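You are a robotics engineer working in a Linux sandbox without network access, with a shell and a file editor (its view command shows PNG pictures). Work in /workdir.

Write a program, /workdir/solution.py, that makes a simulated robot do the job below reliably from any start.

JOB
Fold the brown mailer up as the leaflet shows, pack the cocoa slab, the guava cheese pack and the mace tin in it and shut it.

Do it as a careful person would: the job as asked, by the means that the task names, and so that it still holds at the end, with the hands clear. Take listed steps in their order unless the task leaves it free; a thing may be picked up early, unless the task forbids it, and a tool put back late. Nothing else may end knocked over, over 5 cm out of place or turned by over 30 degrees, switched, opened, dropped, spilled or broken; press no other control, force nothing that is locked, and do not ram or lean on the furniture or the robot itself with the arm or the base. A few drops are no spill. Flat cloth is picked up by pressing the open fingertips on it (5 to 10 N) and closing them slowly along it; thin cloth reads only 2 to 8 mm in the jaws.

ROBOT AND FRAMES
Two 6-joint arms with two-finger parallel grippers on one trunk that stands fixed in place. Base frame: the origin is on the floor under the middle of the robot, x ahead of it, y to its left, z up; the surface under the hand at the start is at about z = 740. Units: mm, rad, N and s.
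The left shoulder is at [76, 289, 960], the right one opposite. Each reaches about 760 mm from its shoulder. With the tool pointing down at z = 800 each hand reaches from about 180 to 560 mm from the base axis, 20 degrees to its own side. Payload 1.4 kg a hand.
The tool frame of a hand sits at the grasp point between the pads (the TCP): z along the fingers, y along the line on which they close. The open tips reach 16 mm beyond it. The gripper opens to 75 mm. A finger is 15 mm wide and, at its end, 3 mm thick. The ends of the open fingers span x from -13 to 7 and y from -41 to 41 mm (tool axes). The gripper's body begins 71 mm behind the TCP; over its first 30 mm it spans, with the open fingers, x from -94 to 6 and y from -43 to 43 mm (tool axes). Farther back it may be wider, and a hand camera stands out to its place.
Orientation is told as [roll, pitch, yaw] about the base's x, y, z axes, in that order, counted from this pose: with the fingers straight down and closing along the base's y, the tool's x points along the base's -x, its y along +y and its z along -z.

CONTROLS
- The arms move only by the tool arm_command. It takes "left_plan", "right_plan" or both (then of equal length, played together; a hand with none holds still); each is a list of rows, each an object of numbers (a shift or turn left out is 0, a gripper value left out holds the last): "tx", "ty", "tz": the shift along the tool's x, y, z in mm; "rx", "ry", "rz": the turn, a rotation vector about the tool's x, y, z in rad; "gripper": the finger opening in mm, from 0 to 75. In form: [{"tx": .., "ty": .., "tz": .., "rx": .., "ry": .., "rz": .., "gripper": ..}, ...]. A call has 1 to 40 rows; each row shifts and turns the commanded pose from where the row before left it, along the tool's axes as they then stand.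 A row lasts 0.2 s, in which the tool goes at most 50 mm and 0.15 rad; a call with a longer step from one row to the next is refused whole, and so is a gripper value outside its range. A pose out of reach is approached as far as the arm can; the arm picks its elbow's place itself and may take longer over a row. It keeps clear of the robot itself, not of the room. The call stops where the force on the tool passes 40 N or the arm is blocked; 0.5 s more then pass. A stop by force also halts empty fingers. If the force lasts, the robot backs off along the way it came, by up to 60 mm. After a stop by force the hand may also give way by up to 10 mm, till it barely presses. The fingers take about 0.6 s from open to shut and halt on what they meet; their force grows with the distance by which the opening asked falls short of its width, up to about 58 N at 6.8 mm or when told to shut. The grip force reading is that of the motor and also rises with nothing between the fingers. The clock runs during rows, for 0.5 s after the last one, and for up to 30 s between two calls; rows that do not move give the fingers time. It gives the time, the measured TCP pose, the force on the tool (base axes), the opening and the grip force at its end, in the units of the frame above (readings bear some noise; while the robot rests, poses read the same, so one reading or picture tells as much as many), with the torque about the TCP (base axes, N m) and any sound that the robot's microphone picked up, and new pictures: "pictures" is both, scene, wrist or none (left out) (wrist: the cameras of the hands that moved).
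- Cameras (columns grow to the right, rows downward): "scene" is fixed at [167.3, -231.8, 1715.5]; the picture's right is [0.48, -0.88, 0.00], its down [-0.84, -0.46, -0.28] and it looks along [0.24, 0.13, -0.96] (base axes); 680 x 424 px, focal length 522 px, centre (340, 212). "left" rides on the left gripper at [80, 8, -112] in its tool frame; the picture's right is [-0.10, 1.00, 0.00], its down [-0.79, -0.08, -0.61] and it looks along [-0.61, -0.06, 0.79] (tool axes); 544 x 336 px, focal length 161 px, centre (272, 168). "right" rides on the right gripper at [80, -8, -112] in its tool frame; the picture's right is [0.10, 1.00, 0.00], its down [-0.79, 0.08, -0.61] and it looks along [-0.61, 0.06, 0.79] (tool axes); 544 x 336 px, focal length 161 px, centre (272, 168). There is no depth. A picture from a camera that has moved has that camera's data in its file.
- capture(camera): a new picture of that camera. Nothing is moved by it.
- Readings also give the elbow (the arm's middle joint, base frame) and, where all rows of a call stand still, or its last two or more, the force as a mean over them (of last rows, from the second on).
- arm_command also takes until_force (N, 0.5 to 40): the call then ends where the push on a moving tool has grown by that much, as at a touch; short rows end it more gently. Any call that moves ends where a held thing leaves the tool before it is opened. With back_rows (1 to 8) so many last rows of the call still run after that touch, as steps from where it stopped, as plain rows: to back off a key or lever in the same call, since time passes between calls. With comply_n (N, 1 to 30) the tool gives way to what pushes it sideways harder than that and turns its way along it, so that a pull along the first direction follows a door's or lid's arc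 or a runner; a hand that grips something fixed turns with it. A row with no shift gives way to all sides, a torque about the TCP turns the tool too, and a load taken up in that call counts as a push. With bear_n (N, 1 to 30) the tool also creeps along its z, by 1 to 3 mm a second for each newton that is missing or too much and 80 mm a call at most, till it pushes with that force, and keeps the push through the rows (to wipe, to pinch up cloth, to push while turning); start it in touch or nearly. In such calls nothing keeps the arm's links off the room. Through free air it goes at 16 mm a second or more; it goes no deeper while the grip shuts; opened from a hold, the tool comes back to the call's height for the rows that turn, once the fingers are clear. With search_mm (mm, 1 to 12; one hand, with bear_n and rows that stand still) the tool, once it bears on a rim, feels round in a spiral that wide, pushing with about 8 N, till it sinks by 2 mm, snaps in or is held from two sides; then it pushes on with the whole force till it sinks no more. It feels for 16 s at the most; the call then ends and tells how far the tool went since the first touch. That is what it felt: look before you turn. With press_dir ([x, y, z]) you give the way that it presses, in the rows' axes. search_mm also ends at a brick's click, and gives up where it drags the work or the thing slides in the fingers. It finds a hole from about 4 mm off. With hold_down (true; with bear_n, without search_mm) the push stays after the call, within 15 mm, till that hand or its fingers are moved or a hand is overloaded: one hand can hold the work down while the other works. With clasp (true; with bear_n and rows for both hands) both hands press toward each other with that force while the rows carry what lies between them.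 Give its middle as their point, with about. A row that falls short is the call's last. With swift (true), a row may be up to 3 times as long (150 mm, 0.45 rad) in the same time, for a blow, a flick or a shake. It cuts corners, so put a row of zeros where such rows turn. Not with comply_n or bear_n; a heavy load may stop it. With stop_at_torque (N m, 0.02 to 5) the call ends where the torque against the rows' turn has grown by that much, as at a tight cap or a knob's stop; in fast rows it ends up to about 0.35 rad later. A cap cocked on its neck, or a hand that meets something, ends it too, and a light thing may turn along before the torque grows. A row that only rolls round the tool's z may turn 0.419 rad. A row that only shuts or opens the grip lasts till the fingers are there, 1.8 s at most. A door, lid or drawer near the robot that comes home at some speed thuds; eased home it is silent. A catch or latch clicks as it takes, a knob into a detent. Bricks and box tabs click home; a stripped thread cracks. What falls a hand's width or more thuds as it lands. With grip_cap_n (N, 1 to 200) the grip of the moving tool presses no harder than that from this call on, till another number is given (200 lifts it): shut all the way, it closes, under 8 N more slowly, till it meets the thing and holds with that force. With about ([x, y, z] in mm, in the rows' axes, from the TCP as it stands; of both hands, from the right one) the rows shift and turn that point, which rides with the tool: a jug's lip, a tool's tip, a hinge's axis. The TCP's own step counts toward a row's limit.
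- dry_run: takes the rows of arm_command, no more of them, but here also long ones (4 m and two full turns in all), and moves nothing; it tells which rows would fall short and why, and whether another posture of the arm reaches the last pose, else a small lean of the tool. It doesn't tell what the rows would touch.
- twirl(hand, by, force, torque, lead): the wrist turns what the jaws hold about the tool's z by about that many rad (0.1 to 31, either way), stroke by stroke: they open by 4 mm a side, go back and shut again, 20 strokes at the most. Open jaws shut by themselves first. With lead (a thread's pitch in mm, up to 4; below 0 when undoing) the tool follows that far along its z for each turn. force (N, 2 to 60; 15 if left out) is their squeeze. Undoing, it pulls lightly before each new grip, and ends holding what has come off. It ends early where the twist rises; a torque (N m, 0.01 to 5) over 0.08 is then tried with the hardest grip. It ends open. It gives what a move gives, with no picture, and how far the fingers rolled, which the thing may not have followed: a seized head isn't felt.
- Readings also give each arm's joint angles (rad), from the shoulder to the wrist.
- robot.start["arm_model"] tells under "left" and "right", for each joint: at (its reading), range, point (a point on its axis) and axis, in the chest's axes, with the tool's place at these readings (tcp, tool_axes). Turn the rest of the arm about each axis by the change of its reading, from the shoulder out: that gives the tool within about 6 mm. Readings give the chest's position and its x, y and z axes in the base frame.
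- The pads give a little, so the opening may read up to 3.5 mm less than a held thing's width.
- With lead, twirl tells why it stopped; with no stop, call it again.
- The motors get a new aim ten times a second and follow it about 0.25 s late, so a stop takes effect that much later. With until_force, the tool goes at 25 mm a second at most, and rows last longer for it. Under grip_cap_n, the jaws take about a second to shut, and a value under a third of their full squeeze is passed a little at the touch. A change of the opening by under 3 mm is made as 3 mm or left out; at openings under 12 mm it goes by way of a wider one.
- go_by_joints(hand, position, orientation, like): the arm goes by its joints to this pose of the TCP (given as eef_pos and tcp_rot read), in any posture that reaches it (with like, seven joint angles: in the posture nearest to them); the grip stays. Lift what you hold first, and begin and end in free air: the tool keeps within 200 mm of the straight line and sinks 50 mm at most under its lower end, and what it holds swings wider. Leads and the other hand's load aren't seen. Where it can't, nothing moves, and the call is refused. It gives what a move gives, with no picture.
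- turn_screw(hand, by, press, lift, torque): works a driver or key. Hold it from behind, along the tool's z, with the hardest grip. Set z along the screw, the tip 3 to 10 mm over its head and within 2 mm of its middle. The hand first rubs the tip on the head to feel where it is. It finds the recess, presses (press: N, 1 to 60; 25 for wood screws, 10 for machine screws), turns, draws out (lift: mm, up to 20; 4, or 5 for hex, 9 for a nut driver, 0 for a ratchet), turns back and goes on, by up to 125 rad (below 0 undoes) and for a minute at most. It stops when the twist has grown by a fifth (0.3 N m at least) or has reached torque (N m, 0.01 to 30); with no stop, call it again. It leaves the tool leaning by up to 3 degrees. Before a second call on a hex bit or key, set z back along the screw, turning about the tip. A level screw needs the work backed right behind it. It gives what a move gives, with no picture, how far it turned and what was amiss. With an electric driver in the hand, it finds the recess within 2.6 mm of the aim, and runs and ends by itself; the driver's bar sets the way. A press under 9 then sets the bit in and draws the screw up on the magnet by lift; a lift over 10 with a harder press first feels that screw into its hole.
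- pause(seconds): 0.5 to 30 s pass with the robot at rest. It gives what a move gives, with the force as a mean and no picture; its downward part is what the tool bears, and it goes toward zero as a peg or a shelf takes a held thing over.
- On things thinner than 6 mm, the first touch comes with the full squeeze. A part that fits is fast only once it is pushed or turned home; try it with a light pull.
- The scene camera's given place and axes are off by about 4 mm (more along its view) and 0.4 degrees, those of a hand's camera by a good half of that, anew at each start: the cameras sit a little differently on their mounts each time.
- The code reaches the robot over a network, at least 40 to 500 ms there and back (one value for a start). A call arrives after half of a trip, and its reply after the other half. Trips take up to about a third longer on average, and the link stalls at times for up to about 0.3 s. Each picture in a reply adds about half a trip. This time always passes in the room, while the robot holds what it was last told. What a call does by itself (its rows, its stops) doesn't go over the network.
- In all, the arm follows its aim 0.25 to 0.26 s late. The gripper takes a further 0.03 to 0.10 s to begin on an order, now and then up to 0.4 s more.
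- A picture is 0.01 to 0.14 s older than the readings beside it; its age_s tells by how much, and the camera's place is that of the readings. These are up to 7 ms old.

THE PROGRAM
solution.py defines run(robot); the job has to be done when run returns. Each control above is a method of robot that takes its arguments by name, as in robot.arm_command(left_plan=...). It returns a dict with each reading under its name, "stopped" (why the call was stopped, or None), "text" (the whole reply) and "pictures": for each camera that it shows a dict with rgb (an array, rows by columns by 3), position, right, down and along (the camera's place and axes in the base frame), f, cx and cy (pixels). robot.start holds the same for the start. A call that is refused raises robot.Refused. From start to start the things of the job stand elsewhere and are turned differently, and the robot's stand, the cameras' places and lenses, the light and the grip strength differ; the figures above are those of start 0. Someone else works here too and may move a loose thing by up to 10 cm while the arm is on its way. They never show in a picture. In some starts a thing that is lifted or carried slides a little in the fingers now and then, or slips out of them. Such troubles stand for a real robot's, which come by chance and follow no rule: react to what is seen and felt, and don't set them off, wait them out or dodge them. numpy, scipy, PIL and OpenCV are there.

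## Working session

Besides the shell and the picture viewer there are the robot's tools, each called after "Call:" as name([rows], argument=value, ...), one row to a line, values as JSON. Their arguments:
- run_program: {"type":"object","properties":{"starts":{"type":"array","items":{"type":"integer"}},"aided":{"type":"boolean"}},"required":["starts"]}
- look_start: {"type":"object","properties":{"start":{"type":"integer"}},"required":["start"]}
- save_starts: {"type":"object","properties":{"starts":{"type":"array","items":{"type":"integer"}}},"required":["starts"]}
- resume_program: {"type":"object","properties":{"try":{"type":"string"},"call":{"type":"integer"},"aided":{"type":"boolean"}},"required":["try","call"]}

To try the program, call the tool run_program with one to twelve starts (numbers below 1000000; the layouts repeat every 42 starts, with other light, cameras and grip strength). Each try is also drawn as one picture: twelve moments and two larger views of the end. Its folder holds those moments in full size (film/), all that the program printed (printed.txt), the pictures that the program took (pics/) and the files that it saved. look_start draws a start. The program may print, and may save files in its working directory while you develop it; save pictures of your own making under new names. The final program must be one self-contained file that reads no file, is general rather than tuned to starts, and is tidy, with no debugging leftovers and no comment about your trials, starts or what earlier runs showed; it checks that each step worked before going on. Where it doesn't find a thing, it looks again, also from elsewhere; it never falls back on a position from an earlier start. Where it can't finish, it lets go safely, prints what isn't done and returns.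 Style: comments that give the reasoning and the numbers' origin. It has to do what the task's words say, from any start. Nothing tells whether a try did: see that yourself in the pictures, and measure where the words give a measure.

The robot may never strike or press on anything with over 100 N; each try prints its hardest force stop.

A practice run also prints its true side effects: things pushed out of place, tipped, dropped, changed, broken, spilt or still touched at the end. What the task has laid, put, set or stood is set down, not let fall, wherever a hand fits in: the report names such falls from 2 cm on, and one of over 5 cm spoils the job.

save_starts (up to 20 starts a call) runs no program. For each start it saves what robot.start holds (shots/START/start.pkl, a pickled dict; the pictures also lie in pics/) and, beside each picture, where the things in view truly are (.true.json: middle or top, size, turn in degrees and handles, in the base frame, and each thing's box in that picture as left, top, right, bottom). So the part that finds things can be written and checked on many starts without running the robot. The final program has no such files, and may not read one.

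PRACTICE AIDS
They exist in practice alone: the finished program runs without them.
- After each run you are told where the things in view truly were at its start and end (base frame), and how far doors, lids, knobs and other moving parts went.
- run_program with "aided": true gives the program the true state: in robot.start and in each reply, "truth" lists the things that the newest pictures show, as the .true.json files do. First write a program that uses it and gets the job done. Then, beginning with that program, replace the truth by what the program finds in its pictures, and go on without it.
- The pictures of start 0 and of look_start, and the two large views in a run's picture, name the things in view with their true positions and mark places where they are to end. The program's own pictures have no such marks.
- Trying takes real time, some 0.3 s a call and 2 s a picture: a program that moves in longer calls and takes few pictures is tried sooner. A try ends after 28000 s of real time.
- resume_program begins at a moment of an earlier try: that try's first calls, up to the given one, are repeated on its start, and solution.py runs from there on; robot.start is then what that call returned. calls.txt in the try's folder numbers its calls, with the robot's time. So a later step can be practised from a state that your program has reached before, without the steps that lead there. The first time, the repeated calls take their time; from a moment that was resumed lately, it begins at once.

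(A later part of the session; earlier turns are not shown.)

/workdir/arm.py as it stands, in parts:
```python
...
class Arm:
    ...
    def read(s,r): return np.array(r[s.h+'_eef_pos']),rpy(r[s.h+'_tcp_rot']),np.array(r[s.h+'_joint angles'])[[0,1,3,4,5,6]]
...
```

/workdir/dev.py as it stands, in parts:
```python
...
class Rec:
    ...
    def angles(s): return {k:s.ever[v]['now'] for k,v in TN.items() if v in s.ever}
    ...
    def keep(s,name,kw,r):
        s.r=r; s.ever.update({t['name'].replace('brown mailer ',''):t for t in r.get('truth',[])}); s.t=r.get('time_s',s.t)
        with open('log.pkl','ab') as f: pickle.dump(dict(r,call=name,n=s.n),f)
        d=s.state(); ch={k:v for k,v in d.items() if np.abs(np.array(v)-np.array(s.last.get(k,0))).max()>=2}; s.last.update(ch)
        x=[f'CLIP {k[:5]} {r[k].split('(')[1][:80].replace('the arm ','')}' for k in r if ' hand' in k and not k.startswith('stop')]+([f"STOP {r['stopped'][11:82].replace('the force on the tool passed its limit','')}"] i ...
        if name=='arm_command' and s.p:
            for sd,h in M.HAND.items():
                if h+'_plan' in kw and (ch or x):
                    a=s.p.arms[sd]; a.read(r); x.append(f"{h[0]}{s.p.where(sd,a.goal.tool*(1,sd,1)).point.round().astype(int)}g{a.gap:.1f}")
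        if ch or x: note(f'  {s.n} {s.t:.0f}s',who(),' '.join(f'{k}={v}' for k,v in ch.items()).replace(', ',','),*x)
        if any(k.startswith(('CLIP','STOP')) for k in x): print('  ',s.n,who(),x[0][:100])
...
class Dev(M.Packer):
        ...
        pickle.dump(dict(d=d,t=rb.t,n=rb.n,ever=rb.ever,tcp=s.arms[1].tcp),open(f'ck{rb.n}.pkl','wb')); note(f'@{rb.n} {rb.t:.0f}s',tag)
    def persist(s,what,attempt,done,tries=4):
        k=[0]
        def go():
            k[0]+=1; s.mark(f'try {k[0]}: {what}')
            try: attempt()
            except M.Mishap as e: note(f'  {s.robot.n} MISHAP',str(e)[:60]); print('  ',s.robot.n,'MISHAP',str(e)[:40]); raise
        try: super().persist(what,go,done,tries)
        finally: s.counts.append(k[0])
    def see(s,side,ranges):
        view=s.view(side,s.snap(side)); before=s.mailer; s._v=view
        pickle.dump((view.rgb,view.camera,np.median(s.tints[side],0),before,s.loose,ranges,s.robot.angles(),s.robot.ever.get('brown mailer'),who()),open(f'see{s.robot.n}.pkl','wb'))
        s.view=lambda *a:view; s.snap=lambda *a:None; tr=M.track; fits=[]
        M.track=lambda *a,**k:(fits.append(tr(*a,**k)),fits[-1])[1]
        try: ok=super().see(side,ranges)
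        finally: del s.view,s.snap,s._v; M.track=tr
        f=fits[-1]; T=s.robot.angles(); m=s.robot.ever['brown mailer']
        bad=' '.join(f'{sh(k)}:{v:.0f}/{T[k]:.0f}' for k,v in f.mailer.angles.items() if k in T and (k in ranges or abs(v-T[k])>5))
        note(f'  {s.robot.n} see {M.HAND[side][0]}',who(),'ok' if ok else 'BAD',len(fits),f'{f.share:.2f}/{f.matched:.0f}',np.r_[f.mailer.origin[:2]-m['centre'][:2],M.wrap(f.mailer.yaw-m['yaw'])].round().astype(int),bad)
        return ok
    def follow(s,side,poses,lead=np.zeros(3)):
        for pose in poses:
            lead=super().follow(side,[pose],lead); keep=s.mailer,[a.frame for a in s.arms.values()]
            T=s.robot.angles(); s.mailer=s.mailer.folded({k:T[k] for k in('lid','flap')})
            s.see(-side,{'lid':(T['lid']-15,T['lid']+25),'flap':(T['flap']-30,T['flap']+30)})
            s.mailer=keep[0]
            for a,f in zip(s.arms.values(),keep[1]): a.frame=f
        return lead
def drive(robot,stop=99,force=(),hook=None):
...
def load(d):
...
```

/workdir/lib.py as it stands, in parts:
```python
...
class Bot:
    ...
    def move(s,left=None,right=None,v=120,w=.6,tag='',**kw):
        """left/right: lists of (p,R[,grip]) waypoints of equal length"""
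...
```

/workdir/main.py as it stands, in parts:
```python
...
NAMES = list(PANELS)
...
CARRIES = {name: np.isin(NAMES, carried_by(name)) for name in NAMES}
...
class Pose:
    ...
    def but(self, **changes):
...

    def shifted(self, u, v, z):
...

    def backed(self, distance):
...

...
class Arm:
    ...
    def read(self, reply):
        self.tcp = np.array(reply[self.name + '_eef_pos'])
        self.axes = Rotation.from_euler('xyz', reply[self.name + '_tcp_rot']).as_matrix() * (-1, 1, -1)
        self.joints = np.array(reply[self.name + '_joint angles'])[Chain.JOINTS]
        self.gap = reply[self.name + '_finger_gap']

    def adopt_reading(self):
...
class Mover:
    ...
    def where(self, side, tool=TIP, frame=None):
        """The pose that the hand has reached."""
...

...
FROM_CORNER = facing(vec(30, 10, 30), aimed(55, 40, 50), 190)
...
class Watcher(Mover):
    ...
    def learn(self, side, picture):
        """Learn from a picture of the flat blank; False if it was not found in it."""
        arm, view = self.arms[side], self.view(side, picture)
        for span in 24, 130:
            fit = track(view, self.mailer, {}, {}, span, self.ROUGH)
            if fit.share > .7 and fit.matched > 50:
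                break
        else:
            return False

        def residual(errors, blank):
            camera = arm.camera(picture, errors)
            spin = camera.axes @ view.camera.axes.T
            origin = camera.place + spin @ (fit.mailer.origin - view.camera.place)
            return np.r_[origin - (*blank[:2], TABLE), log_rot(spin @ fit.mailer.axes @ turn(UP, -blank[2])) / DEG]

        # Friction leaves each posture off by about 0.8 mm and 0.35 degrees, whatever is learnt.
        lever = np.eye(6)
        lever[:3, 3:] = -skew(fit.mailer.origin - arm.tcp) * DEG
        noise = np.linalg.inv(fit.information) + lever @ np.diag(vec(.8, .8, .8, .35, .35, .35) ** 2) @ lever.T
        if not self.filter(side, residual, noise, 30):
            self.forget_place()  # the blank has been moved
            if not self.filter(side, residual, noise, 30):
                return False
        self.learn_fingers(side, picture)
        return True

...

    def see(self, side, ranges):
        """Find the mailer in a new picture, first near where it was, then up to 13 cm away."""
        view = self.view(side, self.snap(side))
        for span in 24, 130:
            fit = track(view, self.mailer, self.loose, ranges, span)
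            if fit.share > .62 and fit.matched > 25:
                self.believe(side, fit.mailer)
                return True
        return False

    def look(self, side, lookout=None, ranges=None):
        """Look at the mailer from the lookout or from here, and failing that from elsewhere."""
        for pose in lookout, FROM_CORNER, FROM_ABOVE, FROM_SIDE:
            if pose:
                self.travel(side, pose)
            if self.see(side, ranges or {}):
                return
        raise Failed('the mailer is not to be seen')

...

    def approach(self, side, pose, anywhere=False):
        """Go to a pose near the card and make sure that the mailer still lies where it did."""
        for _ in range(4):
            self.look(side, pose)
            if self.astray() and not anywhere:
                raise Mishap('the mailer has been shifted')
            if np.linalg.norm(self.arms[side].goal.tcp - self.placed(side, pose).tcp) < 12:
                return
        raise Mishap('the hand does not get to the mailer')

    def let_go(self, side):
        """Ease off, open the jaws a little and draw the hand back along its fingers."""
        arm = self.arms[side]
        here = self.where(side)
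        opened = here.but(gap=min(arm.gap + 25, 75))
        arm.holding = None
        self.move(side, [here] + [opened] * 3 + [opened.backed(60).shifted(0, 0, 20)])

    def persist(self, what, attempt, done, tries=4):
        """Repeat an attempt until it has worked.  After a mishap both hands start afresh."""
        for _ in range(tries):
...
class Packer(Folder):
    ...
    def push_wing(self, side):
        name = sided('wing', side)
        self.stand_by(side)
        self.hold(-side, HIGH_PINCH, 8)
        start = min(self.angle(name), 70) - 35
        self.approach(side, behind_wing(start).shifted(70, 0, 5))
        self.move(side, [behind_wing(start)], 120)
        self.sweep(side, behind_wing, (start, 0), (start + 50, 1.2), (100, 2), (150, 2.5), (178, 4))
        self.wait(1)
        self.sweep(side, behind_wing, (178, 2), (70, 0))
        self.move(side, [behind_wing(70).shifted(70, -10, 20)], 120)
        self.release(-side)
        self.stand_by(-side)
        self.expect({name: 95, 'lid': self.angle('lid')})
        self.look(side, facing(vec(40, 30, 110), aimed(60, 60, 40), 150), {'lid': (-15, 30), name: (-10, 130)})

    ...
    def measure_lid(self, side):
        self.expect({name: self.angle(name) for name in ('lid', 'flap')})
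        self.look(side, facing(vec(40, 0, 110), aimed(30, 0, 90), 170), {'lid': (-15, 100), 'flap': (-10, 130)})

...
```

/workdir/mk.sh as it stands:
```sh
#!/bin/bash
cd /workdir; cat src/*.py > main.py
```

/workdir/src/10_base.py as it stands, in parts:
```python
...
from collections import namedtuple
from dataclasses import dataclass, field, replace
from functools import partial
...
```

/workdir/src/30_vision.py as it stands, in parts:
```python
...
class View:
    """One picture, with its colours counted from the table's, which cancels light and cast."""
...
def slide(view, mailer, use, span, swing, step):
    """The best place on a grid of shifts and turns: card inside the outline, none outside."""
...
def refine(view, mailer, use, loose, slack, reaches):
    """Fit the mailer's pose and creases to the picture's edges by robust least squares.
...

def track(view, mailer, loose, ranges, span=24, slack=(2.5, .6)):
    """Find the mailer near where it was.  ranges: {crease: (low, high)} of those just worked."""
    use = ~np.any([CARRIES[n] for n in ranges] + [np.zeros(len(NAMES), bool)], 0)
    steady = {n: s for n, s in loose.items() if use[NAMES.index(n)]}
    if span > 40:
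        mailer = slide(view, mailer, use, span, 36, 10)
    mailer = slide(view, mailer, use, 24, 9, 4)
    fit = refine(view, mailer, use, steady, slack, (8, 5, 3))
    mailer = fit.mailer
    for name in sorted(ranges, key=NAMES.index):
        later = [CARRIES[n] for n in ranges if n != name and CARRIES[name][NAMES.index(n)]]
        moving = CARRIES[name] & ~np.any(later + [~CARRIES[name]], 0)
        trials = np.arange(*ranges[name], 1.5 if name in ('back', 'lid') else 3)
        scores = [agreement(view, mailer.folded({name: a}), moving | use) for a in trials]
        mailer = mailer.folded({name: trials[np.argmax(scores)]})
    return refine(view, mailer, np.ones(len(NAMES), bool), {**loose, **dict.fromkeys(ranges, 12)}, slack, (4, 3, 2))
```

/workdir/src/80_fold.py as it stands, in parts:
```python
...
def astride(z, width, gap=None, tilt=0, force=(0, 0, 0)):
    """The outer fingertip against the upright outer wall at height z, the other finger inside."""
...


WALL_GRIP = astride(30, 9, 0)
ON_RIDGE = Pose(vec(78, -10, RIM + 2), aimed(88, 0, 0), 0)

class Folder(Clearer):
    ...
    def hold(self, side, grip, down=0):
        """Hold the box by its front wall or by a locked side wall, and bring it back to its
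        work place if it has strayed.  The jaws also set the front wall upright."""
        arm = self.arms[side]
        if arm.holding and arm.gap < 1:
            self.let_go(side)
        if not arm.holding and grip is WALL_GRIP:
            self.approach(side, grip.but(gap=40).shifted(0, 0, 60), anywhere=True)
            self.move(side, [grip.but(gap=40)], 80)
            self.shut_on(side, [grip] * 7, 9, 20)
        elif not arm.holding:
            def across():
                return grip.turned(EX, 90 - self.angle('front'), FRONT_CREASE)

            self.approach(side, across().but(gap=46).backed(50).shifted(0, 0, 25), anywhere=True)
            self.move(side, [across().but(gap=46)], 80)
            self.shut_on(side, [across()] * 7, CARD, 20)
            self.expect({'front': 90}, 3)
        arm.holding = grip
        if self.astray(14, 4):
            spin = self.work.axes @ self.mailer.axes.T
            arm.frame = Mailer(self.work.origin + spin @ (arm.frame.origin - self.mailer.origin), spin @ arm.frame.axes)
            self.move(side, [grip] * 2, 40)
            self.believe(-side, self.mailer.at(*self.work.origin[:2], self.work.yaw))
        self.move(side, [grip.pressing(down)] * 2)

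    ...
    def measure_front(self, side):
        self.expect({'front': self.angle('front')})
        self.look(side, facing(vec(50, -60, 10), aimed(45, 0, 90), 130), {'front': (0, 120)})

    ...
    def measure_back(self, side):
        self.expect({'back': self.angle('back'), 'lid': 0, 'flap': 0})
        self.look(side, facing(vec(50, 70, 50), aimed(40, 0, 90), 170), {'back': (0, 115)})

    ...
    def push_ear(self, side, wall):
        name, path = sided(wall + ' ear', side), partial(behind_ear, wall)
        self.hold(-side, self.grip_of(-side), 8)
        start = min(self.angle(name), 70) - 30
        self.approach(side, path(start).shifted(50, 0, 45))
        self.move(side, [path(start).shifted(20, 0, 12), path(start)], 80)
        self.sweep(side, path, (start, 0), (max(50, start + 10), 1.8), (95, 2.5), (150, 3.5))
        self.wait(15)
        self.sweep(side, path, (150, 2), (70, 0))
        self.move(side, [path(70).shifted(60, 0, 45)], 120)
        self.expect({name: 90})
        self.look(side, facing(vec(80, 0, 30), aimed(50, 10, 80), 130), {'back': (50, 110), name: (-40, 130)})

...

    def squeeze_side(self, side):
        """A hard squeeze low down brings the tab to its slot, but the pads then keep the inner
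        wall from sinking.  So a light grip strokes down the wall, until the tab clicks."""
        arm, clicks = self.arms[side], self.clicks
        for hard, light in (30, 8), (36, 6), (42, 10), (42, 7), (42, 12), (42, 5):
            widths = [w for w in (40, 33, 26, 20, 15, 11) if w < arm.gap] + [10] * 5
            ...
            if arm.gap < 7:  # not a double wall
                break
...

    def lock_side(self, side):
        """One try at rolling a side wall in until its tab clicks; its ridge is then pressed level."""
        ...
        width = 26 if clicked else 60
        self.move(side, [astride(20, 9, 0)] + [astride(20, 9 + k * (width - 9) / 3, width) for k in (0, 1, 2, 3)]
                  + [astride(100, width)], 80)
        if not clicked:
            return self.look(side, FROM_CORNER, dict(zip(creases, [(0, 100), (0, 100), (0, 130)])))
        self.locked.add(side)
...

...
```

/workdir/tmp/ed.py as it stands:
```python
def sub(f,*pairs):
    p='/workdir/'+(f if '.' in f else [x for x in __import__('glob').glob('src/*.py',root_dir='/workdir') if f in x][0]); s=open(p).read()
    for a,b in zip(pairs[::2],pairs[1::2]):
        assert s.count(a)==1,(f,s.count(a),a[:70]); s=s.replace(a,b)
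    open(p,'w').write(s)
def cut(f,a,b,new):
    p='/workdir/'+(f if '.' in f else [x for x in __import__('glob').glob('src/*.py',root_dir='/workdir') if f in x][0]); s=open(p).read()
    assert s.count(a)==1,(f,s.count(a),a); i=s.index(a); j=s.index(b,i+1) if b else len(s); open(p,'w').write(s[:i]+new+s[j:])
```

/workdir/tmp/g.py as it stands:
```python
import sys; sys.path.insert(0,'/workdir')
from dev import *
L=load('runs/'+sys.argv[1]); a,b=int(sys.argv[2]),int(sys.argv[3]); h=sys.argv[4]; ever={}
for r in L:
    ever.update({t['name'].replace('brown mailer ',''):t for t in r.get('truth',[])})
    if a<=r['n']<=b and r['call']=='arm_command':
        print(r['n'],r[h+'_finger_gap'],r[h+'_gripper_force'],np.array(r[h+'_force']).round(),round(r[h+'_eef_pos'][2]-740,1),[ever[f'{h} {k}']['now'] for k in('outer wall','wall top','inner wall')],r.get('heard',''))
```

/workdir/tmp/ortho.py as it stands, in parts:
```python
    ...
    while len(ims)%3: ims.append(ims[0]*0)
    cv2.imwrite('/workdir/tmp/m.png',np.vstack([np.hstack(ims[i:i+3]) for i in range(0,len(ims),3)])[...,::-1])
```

```bash
cd /workdir && cat > tmp/e2.py <<'EOF'
import sys; sys.path.insert(0,'/workdir/tmp')
from ed import *
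cut('30_vision','def track(view','','''def anywhere(crease, low, high):
    """The shapes that a crease may have after it has been worked."""
    return [{crease: angle} for angle in np.arange(low, high, 1.5 if crease in ('back', 'lid') else 3)]


def track(view, mailer, loose, searches=(), span=24, slack=(2.5, .6)):
    """Find the mailer near where it was.  Each search is a list of shapes, of which the best is taken."""
    def settled(searches):
        return ~np.any([CARRIES[name] for shapes in searches for name in shapes[0]] + [~CARRIES['floor']], 0)

    use = settled(searches)
    if span > 40:
        mailer = slide(view, mailer, use, span, 36, 10)
    mailer = slide(view, mailer, use, 24, 9, 4)
    mailer = refine(view, mailer, use, {n: s for n, s in loose.items() if use[NAMES.index(n)]}, slack, (8, 5, 3)).mailer
    for k, shapes in enumerate(searches):
        mailer = max(map(mailer.folded, shapes), key=partial(agreement, view, use=settled(searches[k + 1:])))
        loose = {**loose, **dict.fromkeys(shapes[0], 12)}
    return refine(view, mailer, settled([]), loose, slack, (4, 3, 2))


''')
sub('60_watch','fit = track(view, self.mailer, {}, {}, span, self.ROUGH)','fit = track(view, self.mailer, {}, (), span, self.ROUGH)',
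 'def see(self, side, ranges):','def see(self, side, searches):','self.loose, ranges, span)','self.loose, searches, span)',
 'def look(self, side, lookout=None, ranges=None):','def look(self, side, lookout=None, *searches):','self.see(side, ranges or {})','self.see(side, searches)',
 'def approach(self, side, pose, anywhere=False):','def approach(self, side, pose, wherever=False):','and not anywhere:','and not wherever:')
import re
p='/workdir/src/80_fold.py'; s=open(p).read().replace('anywhere=True','wherever=True'); open(p,'w').write(s)
sub('80_fold',"{'front': (0, 120)})","anywhere('front', 0, 120))","{'back': (0, 115)})","anywhere('back', 0, 115))",
 "130), {'back': (50, 110), name: (-40, 130)})","130),\n                  anywhere('back', 50, 110), anywhere(name, -40, 130))",
 "return self.look(side, FROM_CORNER, dict(zip(creases, [(0, 100), (0, 100), (0, 130)])))",
 "return self.look(side, FROM_CORNER, [dict(zip(creases, (outer, *bend)))\n                                                 for outer in range(0, 92, 3) for bend in SIDE_BENDS])",
 "WALL_GRIP = astride(30, 9, 0)\n","# The creases of a side's top and inner wall, from straight to rolled in.\nSIDE_BENDS = [(2, 2), (20, 8), (45, 15), (52, 35), (52, 55), (52, 70), (58, 90), (70, 109)]\nWALL_GRIP = astride(30, 9, 0)\n")
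sub('90_close',"150), {'lid': (-15, 30), name: (-10, 130)})","150),\n                  anywhere('lid', -15, 30), anywhere(name, -10, 130))",
 "170), {'lid': (-15, 100), 'flap': (-10, 130)})","170),\n                  anywhere('lid', -15, 100), anywhere('flap', -10, 130))")
sub('40_arm',"        self.gap = reply[self.name + '_finger_gap']\n","        self.gap, self.squeeze = reply[self.name + '_finger_gap'], reply[self.name + '_gripper_force']\n")
cut('80_fold','    def squeeze_side(self, side):','    def lock_side(self, side):','''    def stroke_side(self, side):
        """Grip the double wall with about 9 N and slide down it.  The wall gives with a snap, so
        the grip often comes out too hard to slide; it is then taken anew."""
        arm = self.arms[side]
        for _ in range(5):
            self.move(side, [astride(20, 9, 13)] * 2 + [astride(26, 9, 13)] * 2)
            self.move(side, [astride(26, 9, 7.6)] * 4)
            if arm.squeeze < 17:
                return self.move(side, [astride(z, 9, 7.6, force=(0, 0, -8)) for z in (26, 20, 15)] + [astride(20, 9, 7.6)], 30)

    def squeeze_side(self, side):
        """A hard squeeze low down brings the tab to its slot, but the pads then keep the inner
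        wall from sinking.  So light strokes follow, until the tab clicks."""
        arm, clicks = self.arms[side], self.clicks
        for force in 30, 36, 42, 42, 42, 42:
            widths = [w for w in (40, 33, 26, 20, 15, 11) if w < arm.gap] + [10] * 5
            self.move(side, [astride(16, width, 0) for width in widths], 60, grip_cap_n=force)
            if arm.gap < 7:  # not a double wall
                break
            if arm.gap < 10:
                self.stroke_side(side)
            if self.clicks > clicks:
                break
            self.move(side, [astride(18, 9, arm.gap + 5)] * 2)
        return self.clicks > clicks

''')
sub('80_fold',"self.move(side, [astride(20, 9, 0)] + [astride(20, 9 + k * (width - 9) / 3, width) for k in (0, 1, 2, 3)]\n                  + [astride(100, width)], 80)",
 "self.move(side, [astride(20, part, width) for part in np.linspace(9, width, 4)] + [astride(100, width)], 80)")
sub('dev.py','def see(s,side,ranges):','def see(s,side,ranges):\n        names=[k for q in ranges for k in q[0]]','(k in ranges or abs(v-T[k])>5)','(k in names or abs(v-T[k])>6.5)',
 "{'lid':(T['lid']-15,T['lid']+25),'flap':(T['flap']-30,T['flap']+30)}","[M.anywhere('lid',T['lid']-15,T['lid']+25),M.anywhere('flap',T['flap']-30,T['flap']+30)]")
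EOF
python tmp/e2.py && ./mk.sh && cat > tmp/t1.py <<'EOF'
import sys,glob,pickle; sys.path.insert(0,'/workdir')
from dev import *
for f in sorted(glob.glob('runs/07[5-8]*/see*.pkl')):
    rgb,cam,tint,before,loose,ranges,T,m,who=pickle.load(open(f,'rb'))
    if any('outer' in k for k in ranges):
        cr=list(ranges); t=time.time()
        fit=M.track(M.View(rgb,cam,tint),before,loose,[[dict(zip(cr,(o,*b))) for o in range(0,92,3) for b in M.SIDE_BENDS]])
        print(f[5:],[f'{fit.mailer.angles[k]:.0f}/{T[k]:.0f}' for k in cr],round(fit.share,2),m['tilt'],round(time.time()-t,1))
EOF
python tmp/t1.py
```

```text
075_start11/see287.pkl ['90/90', '61/76', '94/103'] 0.88 0 0.6
076_start11/see279.pkl ['35/34', '50/49', '58/59'] 0.95 0 0.6
076_start11/see294.pkl ['17/18', '51/55', '69/64'] 0.96 0 0.6
076_start11/see310.pkl ['18/19', '51/55', '68/64'] 0.95 0 0.6
076_start11/see325.pkl ['18/19', '51/55', '69/64'] 0.95 0 0.6
076_start11/see340.pkl ['17/18', '51/55', '69/64'] 0.95 0 0.6
076_start2/see305.pkl ['43/44', '48/52', '70/66'] 0.93 0 0.6
076_start2/see320.pkl ['41/42', '48/53', '70/66'] 0.89 0 0.6
076_start2/see335.pkl ['22/22', '52/53', '67/66'] 0.92 0 0.6
076_start2/see350.pkl ['22/23', '53/53', '67/66'] 0.93 0 0.6
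076_start22/see384.pkl ['45/46', '49/53', '69/66'] 0.91 0 0.6
076_start33/see319.pkl ['42/43', '47/52', '70/66'] 0.87 0 0.6
076_start33/see334.pkl ['40/42', '48/53', '71/66'] 0.87 0 0.6
076_start33/see349.pkl ['42/43', '49/54', '72/66'] 0.87 0 0.6
078_start22/see324.pkl ['91/90', '61/70', '94/109'] 0.94 0 0.6
```

```bash
cd /workdir && cat > tmp/e3.py <<'EOF'
import sys; sys.path.insert(0,'/workdir/tmp')
from ed import *
cut('60_watch','    def let_go(self, side):','    def persist(','''    def let_go(self, side):
        """Ease off, open the jaws if they hold anything and draw the hand back along its fingers."""
        arm = self.arms[side]
        arm.holding = None
        for _ in range(3):
            opened = self.where(side).but(gap=min(arm.gap + 40, 75) if arm.gap > 1 else 0)
            with suppress(Mishap):
                return self.move(side, [opened.but(gap=None)] + [opened] * 3 + [opened.backed(60).shifted(0, 0, 20)])

''')
sub('10_base','from dataclasses','from contextlib import suppress\nfrom dataclasses')
sub('dev.py',"pickle.dump(dict(r,call=name,n=s.n),f)","pickle.dump(dict(r,call=name,n=s.n,pictures={k:v for k,v in r.get('pictures',{}).items() if name!='arm_command'}),f)")
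EOF
python tmp/e3.py && ./mk.sh && cat > solution.py <<'EOF'
import sys; sys.path.insert(0,'/workdir')
from dev import *
def run(robot): drive(robot)
EOF
cp solution.py tmp/devsol.py; timeout 500 python tmp/dry.py 34 | tail -5
```

```text
clearing the table 0.0
laying the blank out 19.6
the front wall 71.60000000000001Traceback (most recent call last):
  File "/workdir/tmp/dry.py", line 54, in <module>
    for name,st in p.steps()[1:]: print(name,p.robot.rows*.2); st()
                                                               ~~^^
  File "/workdir/main.py", line 1654, in raise_front
    self.insist('the front wall would not stand',
    ~~~~~~~~~~~^^^^^^^^^^^^^^^^^^^^^^^^^^^^^^^^^^
                lambda: self.push_front(side) if self.angle('front') > 8 else self.prise_front(side),
                ^^^^^^^^^^^^^^^^^^^^^^^^^^^^^^^^^^^^^^^^^^^^^^^^^^^^^^^^^^^^^^^^^^^^^^^^^^^^^^^^^^^^^
                lambda: self.angle('front') > 72, 12)
                ^^^^^^^^^^^^^^^^^^^^^^^^^^^^^^^^^^^^^
  File "/workdir/main.py", line 1603, in insist
    self.persist(what, lambda: self.bring_back() if self.astray() else attempt(), done, tries)
    ~~~~~~~~~~~~^^^^^^^^^^^^^^^^^^^^^^^^^^^^^^^^^^^^^^^^^^^^^^^^^^^^^^^^^^^^^^^^^^^^^^^^^^^^^^
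  File "/workdir/main.py", line 1135, in persist
    attempt()
    ~~~~~~~^^
  File "/workdir/main.py", line 1603, in <lambda>
    self.persist(what, lambda: self.bring_back() if self.astray() else attempt(), done, tries)
                                                                       ~~~~~~~^^
  File "/workdir/main.py", line 1655, in <lambda>
    lambda: self.push_front(side) if self.angle('front') > 8 else self.prise_front(side),
                                                                  ~~~~~~~~~~~~~~~~^^^^^^
  File "/workdir/main.py", line 1630, in prise_front
    self.measure_front(side)
    ~~~~~~~~~~~~~~~~~~^^^^^^
  File "/workdir/main.py", line 1634, in measure_front
    self.look(side, facing(vec(50, -60, 10), aimed(45, 0, 90), 130), anywhere('front', 0, 120))
    ~~~~~~~~~^^^^^^^^^^^^^^^^^^^^^^^^^^^^^^^^^^^^^^^^^^^^^^^^^^^^^^^^^^^^^^^^^^^^^^^^^^^^^^^^^^
  File "/workdir/main.py", line 1102, in look
    if self.see(side, searches):
       ~~~~~~~~^^^^^^^^^^^^^^^^
  File "/workdir/tmp/dry.py", line 26, in see
    elif len(r)==1 and (k:=next(iter(r))) in good: s.expect({k:good[k]})
                       ^^^^^^^^^^^^^^^^^^^^^^^^^^
TypeError: unhashable type: 'list'
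```

```bash
cd /workdir && sed -n 10,60p tmp/dry.py | cut -c1-220
```

```text
                r=s.room(a,P,max(a.gap,P[-1].gap or 0))
                if r.min()<min(r[0],r[-1],0)-3 or r[-1]<-3: s.note(who,side,f'room {r.min():.0f} ends {r[0]:.0f} {r[-1]:.0f}')
            for p in P:
                for q,seed in s.between(a,st,seed,p,int(np.linalg.norm(log_rot(st.axes.T@p.axes))/.12)+3):
                    t,ax=a.chain.forward(seed)[:2]; j=seed+q.force@a.chain.jacobian(seed,q.tool)/a.STIFFNESS; t2,ax2=a.chain.forward(j)[:2]
                    last=(a.solve(q,seed)[1],np.linalg.norm(off_trunk(t2,ax2)-t2))
                    if 'travel' not in [f.function for f in inspect.stack()[1:2]]: worst=np.maximum(worst,last)
                st=p
            worst=np.maximum(worst,last)
            if max(worst)>2: s.note(who,side,f'miss,trunk {np.array(worst)} at {p.into(a.frame).point} lim {np.nonzero(j>a.chain.limits[:,1]-.03)[0]} {np.nonzero(j<a.chain.limits[:,0]+.03)[0]}')
        super().play(plans,speed,**o)
    def note(s,*a):
        if str(a) not in s.seen: s.seen.add(str(a)); print('   ',*a)
    def see(s,side,r):
        good={'front':12 if s.angle('front')<5 else 90,'back':45 if s.angle('back')<5 else 88}
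        if 'lid' in r and 'flap' in r: s.expect({'flap':40} if s.angle('flap')<5 else {'lid':92,'flap':88})
        elif len(r)==1 and (k:=next(iter(r))) in good: s.expect({k:good[k]})
        s.believe(side,s.mailer); return True
    def learn(s,*a): return True
    def snap(s,side): return None
    def view(s,*a): return s
    def has(s,*a): return True
    def squeeze_side(s,side): super().squeeze_side(side); s.clicks+=1; return True
    def shut_on(s,side,poses,w,f): s.move(side,poses); s.arms[side].gap=w
    def slide_good(s,n): print('    slide',n,s.goods[n].origin[:2],round(s.goods[n].yaw)); super().slide_good(n)
    def set_aside(s,*n): s.k+=1; super().set_aside(*n)
main.find_good=lambda s,n:(1,s.goods[n])
def make(n):
    f=Fake(n); p=f.w=Dry(f); p.seen=set(); p.k=0; T={}
    for j in glob.glob(f'/workdir/shots/{n}/pics/*.true.json'): T.update({t['name']:t for t in json.load(open(j))['things']})
    g=lambda t:BENCH.at(*t['centre'][:2],t['yaw']); p.believe(1,g(T['brown mailer'])); p.goods={k:g(T[k]) for k in GOODS if k in T}; p.choose_places(); return p
if __name__=='__main__':
    if sys.argv[1]=='all':
        for n in range(42):
            p=make(n); p.lay=0
            try:
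                for name in list(GOODS):
                    if name not in p.goods: p.goods[name]=BENCH.at(500,420,0)
                p.clear_table(); k=p.k; bad=[m for m in GOODS if not p.grip_for(p.goods[m],[25])]
                p.calibrate=lambda s:0; p.lay_out(); print(n,k,bad,end='; ',flush=True)
            except Failed as e: print(n,'FAILED',e)
    else:
        p=make(int(sys.argv[1]))
        if len(sys.argv)>2: p.lead_side=sd=int(sys.argv[3]); p.work=p.mailer.at(float(sys.argv[2]),-20*sd,-90-20*sd)
        for name,st in p.steps()[1:]: print(name,p.robot.rows*.2); st()
        p.hands_clear()
```

```bash
cd /workdir && sed -i 's/^    def see(s,side,r):$/    def see(s,side,r):\n        r=[k for q in r for k in q[0]]/' tmp/dry.py && timeout 500 python tmp/dry.py 34 | tail -16 | cut -c1-150
```

```text
clearing the table 0.0
laying the blank out 19.6
the front wall 71.60000000000001
the back wall 108.60000000000001
setting the box square 166.8
the first side 176.8
the second side 244.8
packing the cocoa slab 316.6
packing the guava cheese pack 338.8
packing the mace tin 356.20000000000005
the right wing 377.0
the left wing 400.8
shutting the lid 423.20000000000005
```

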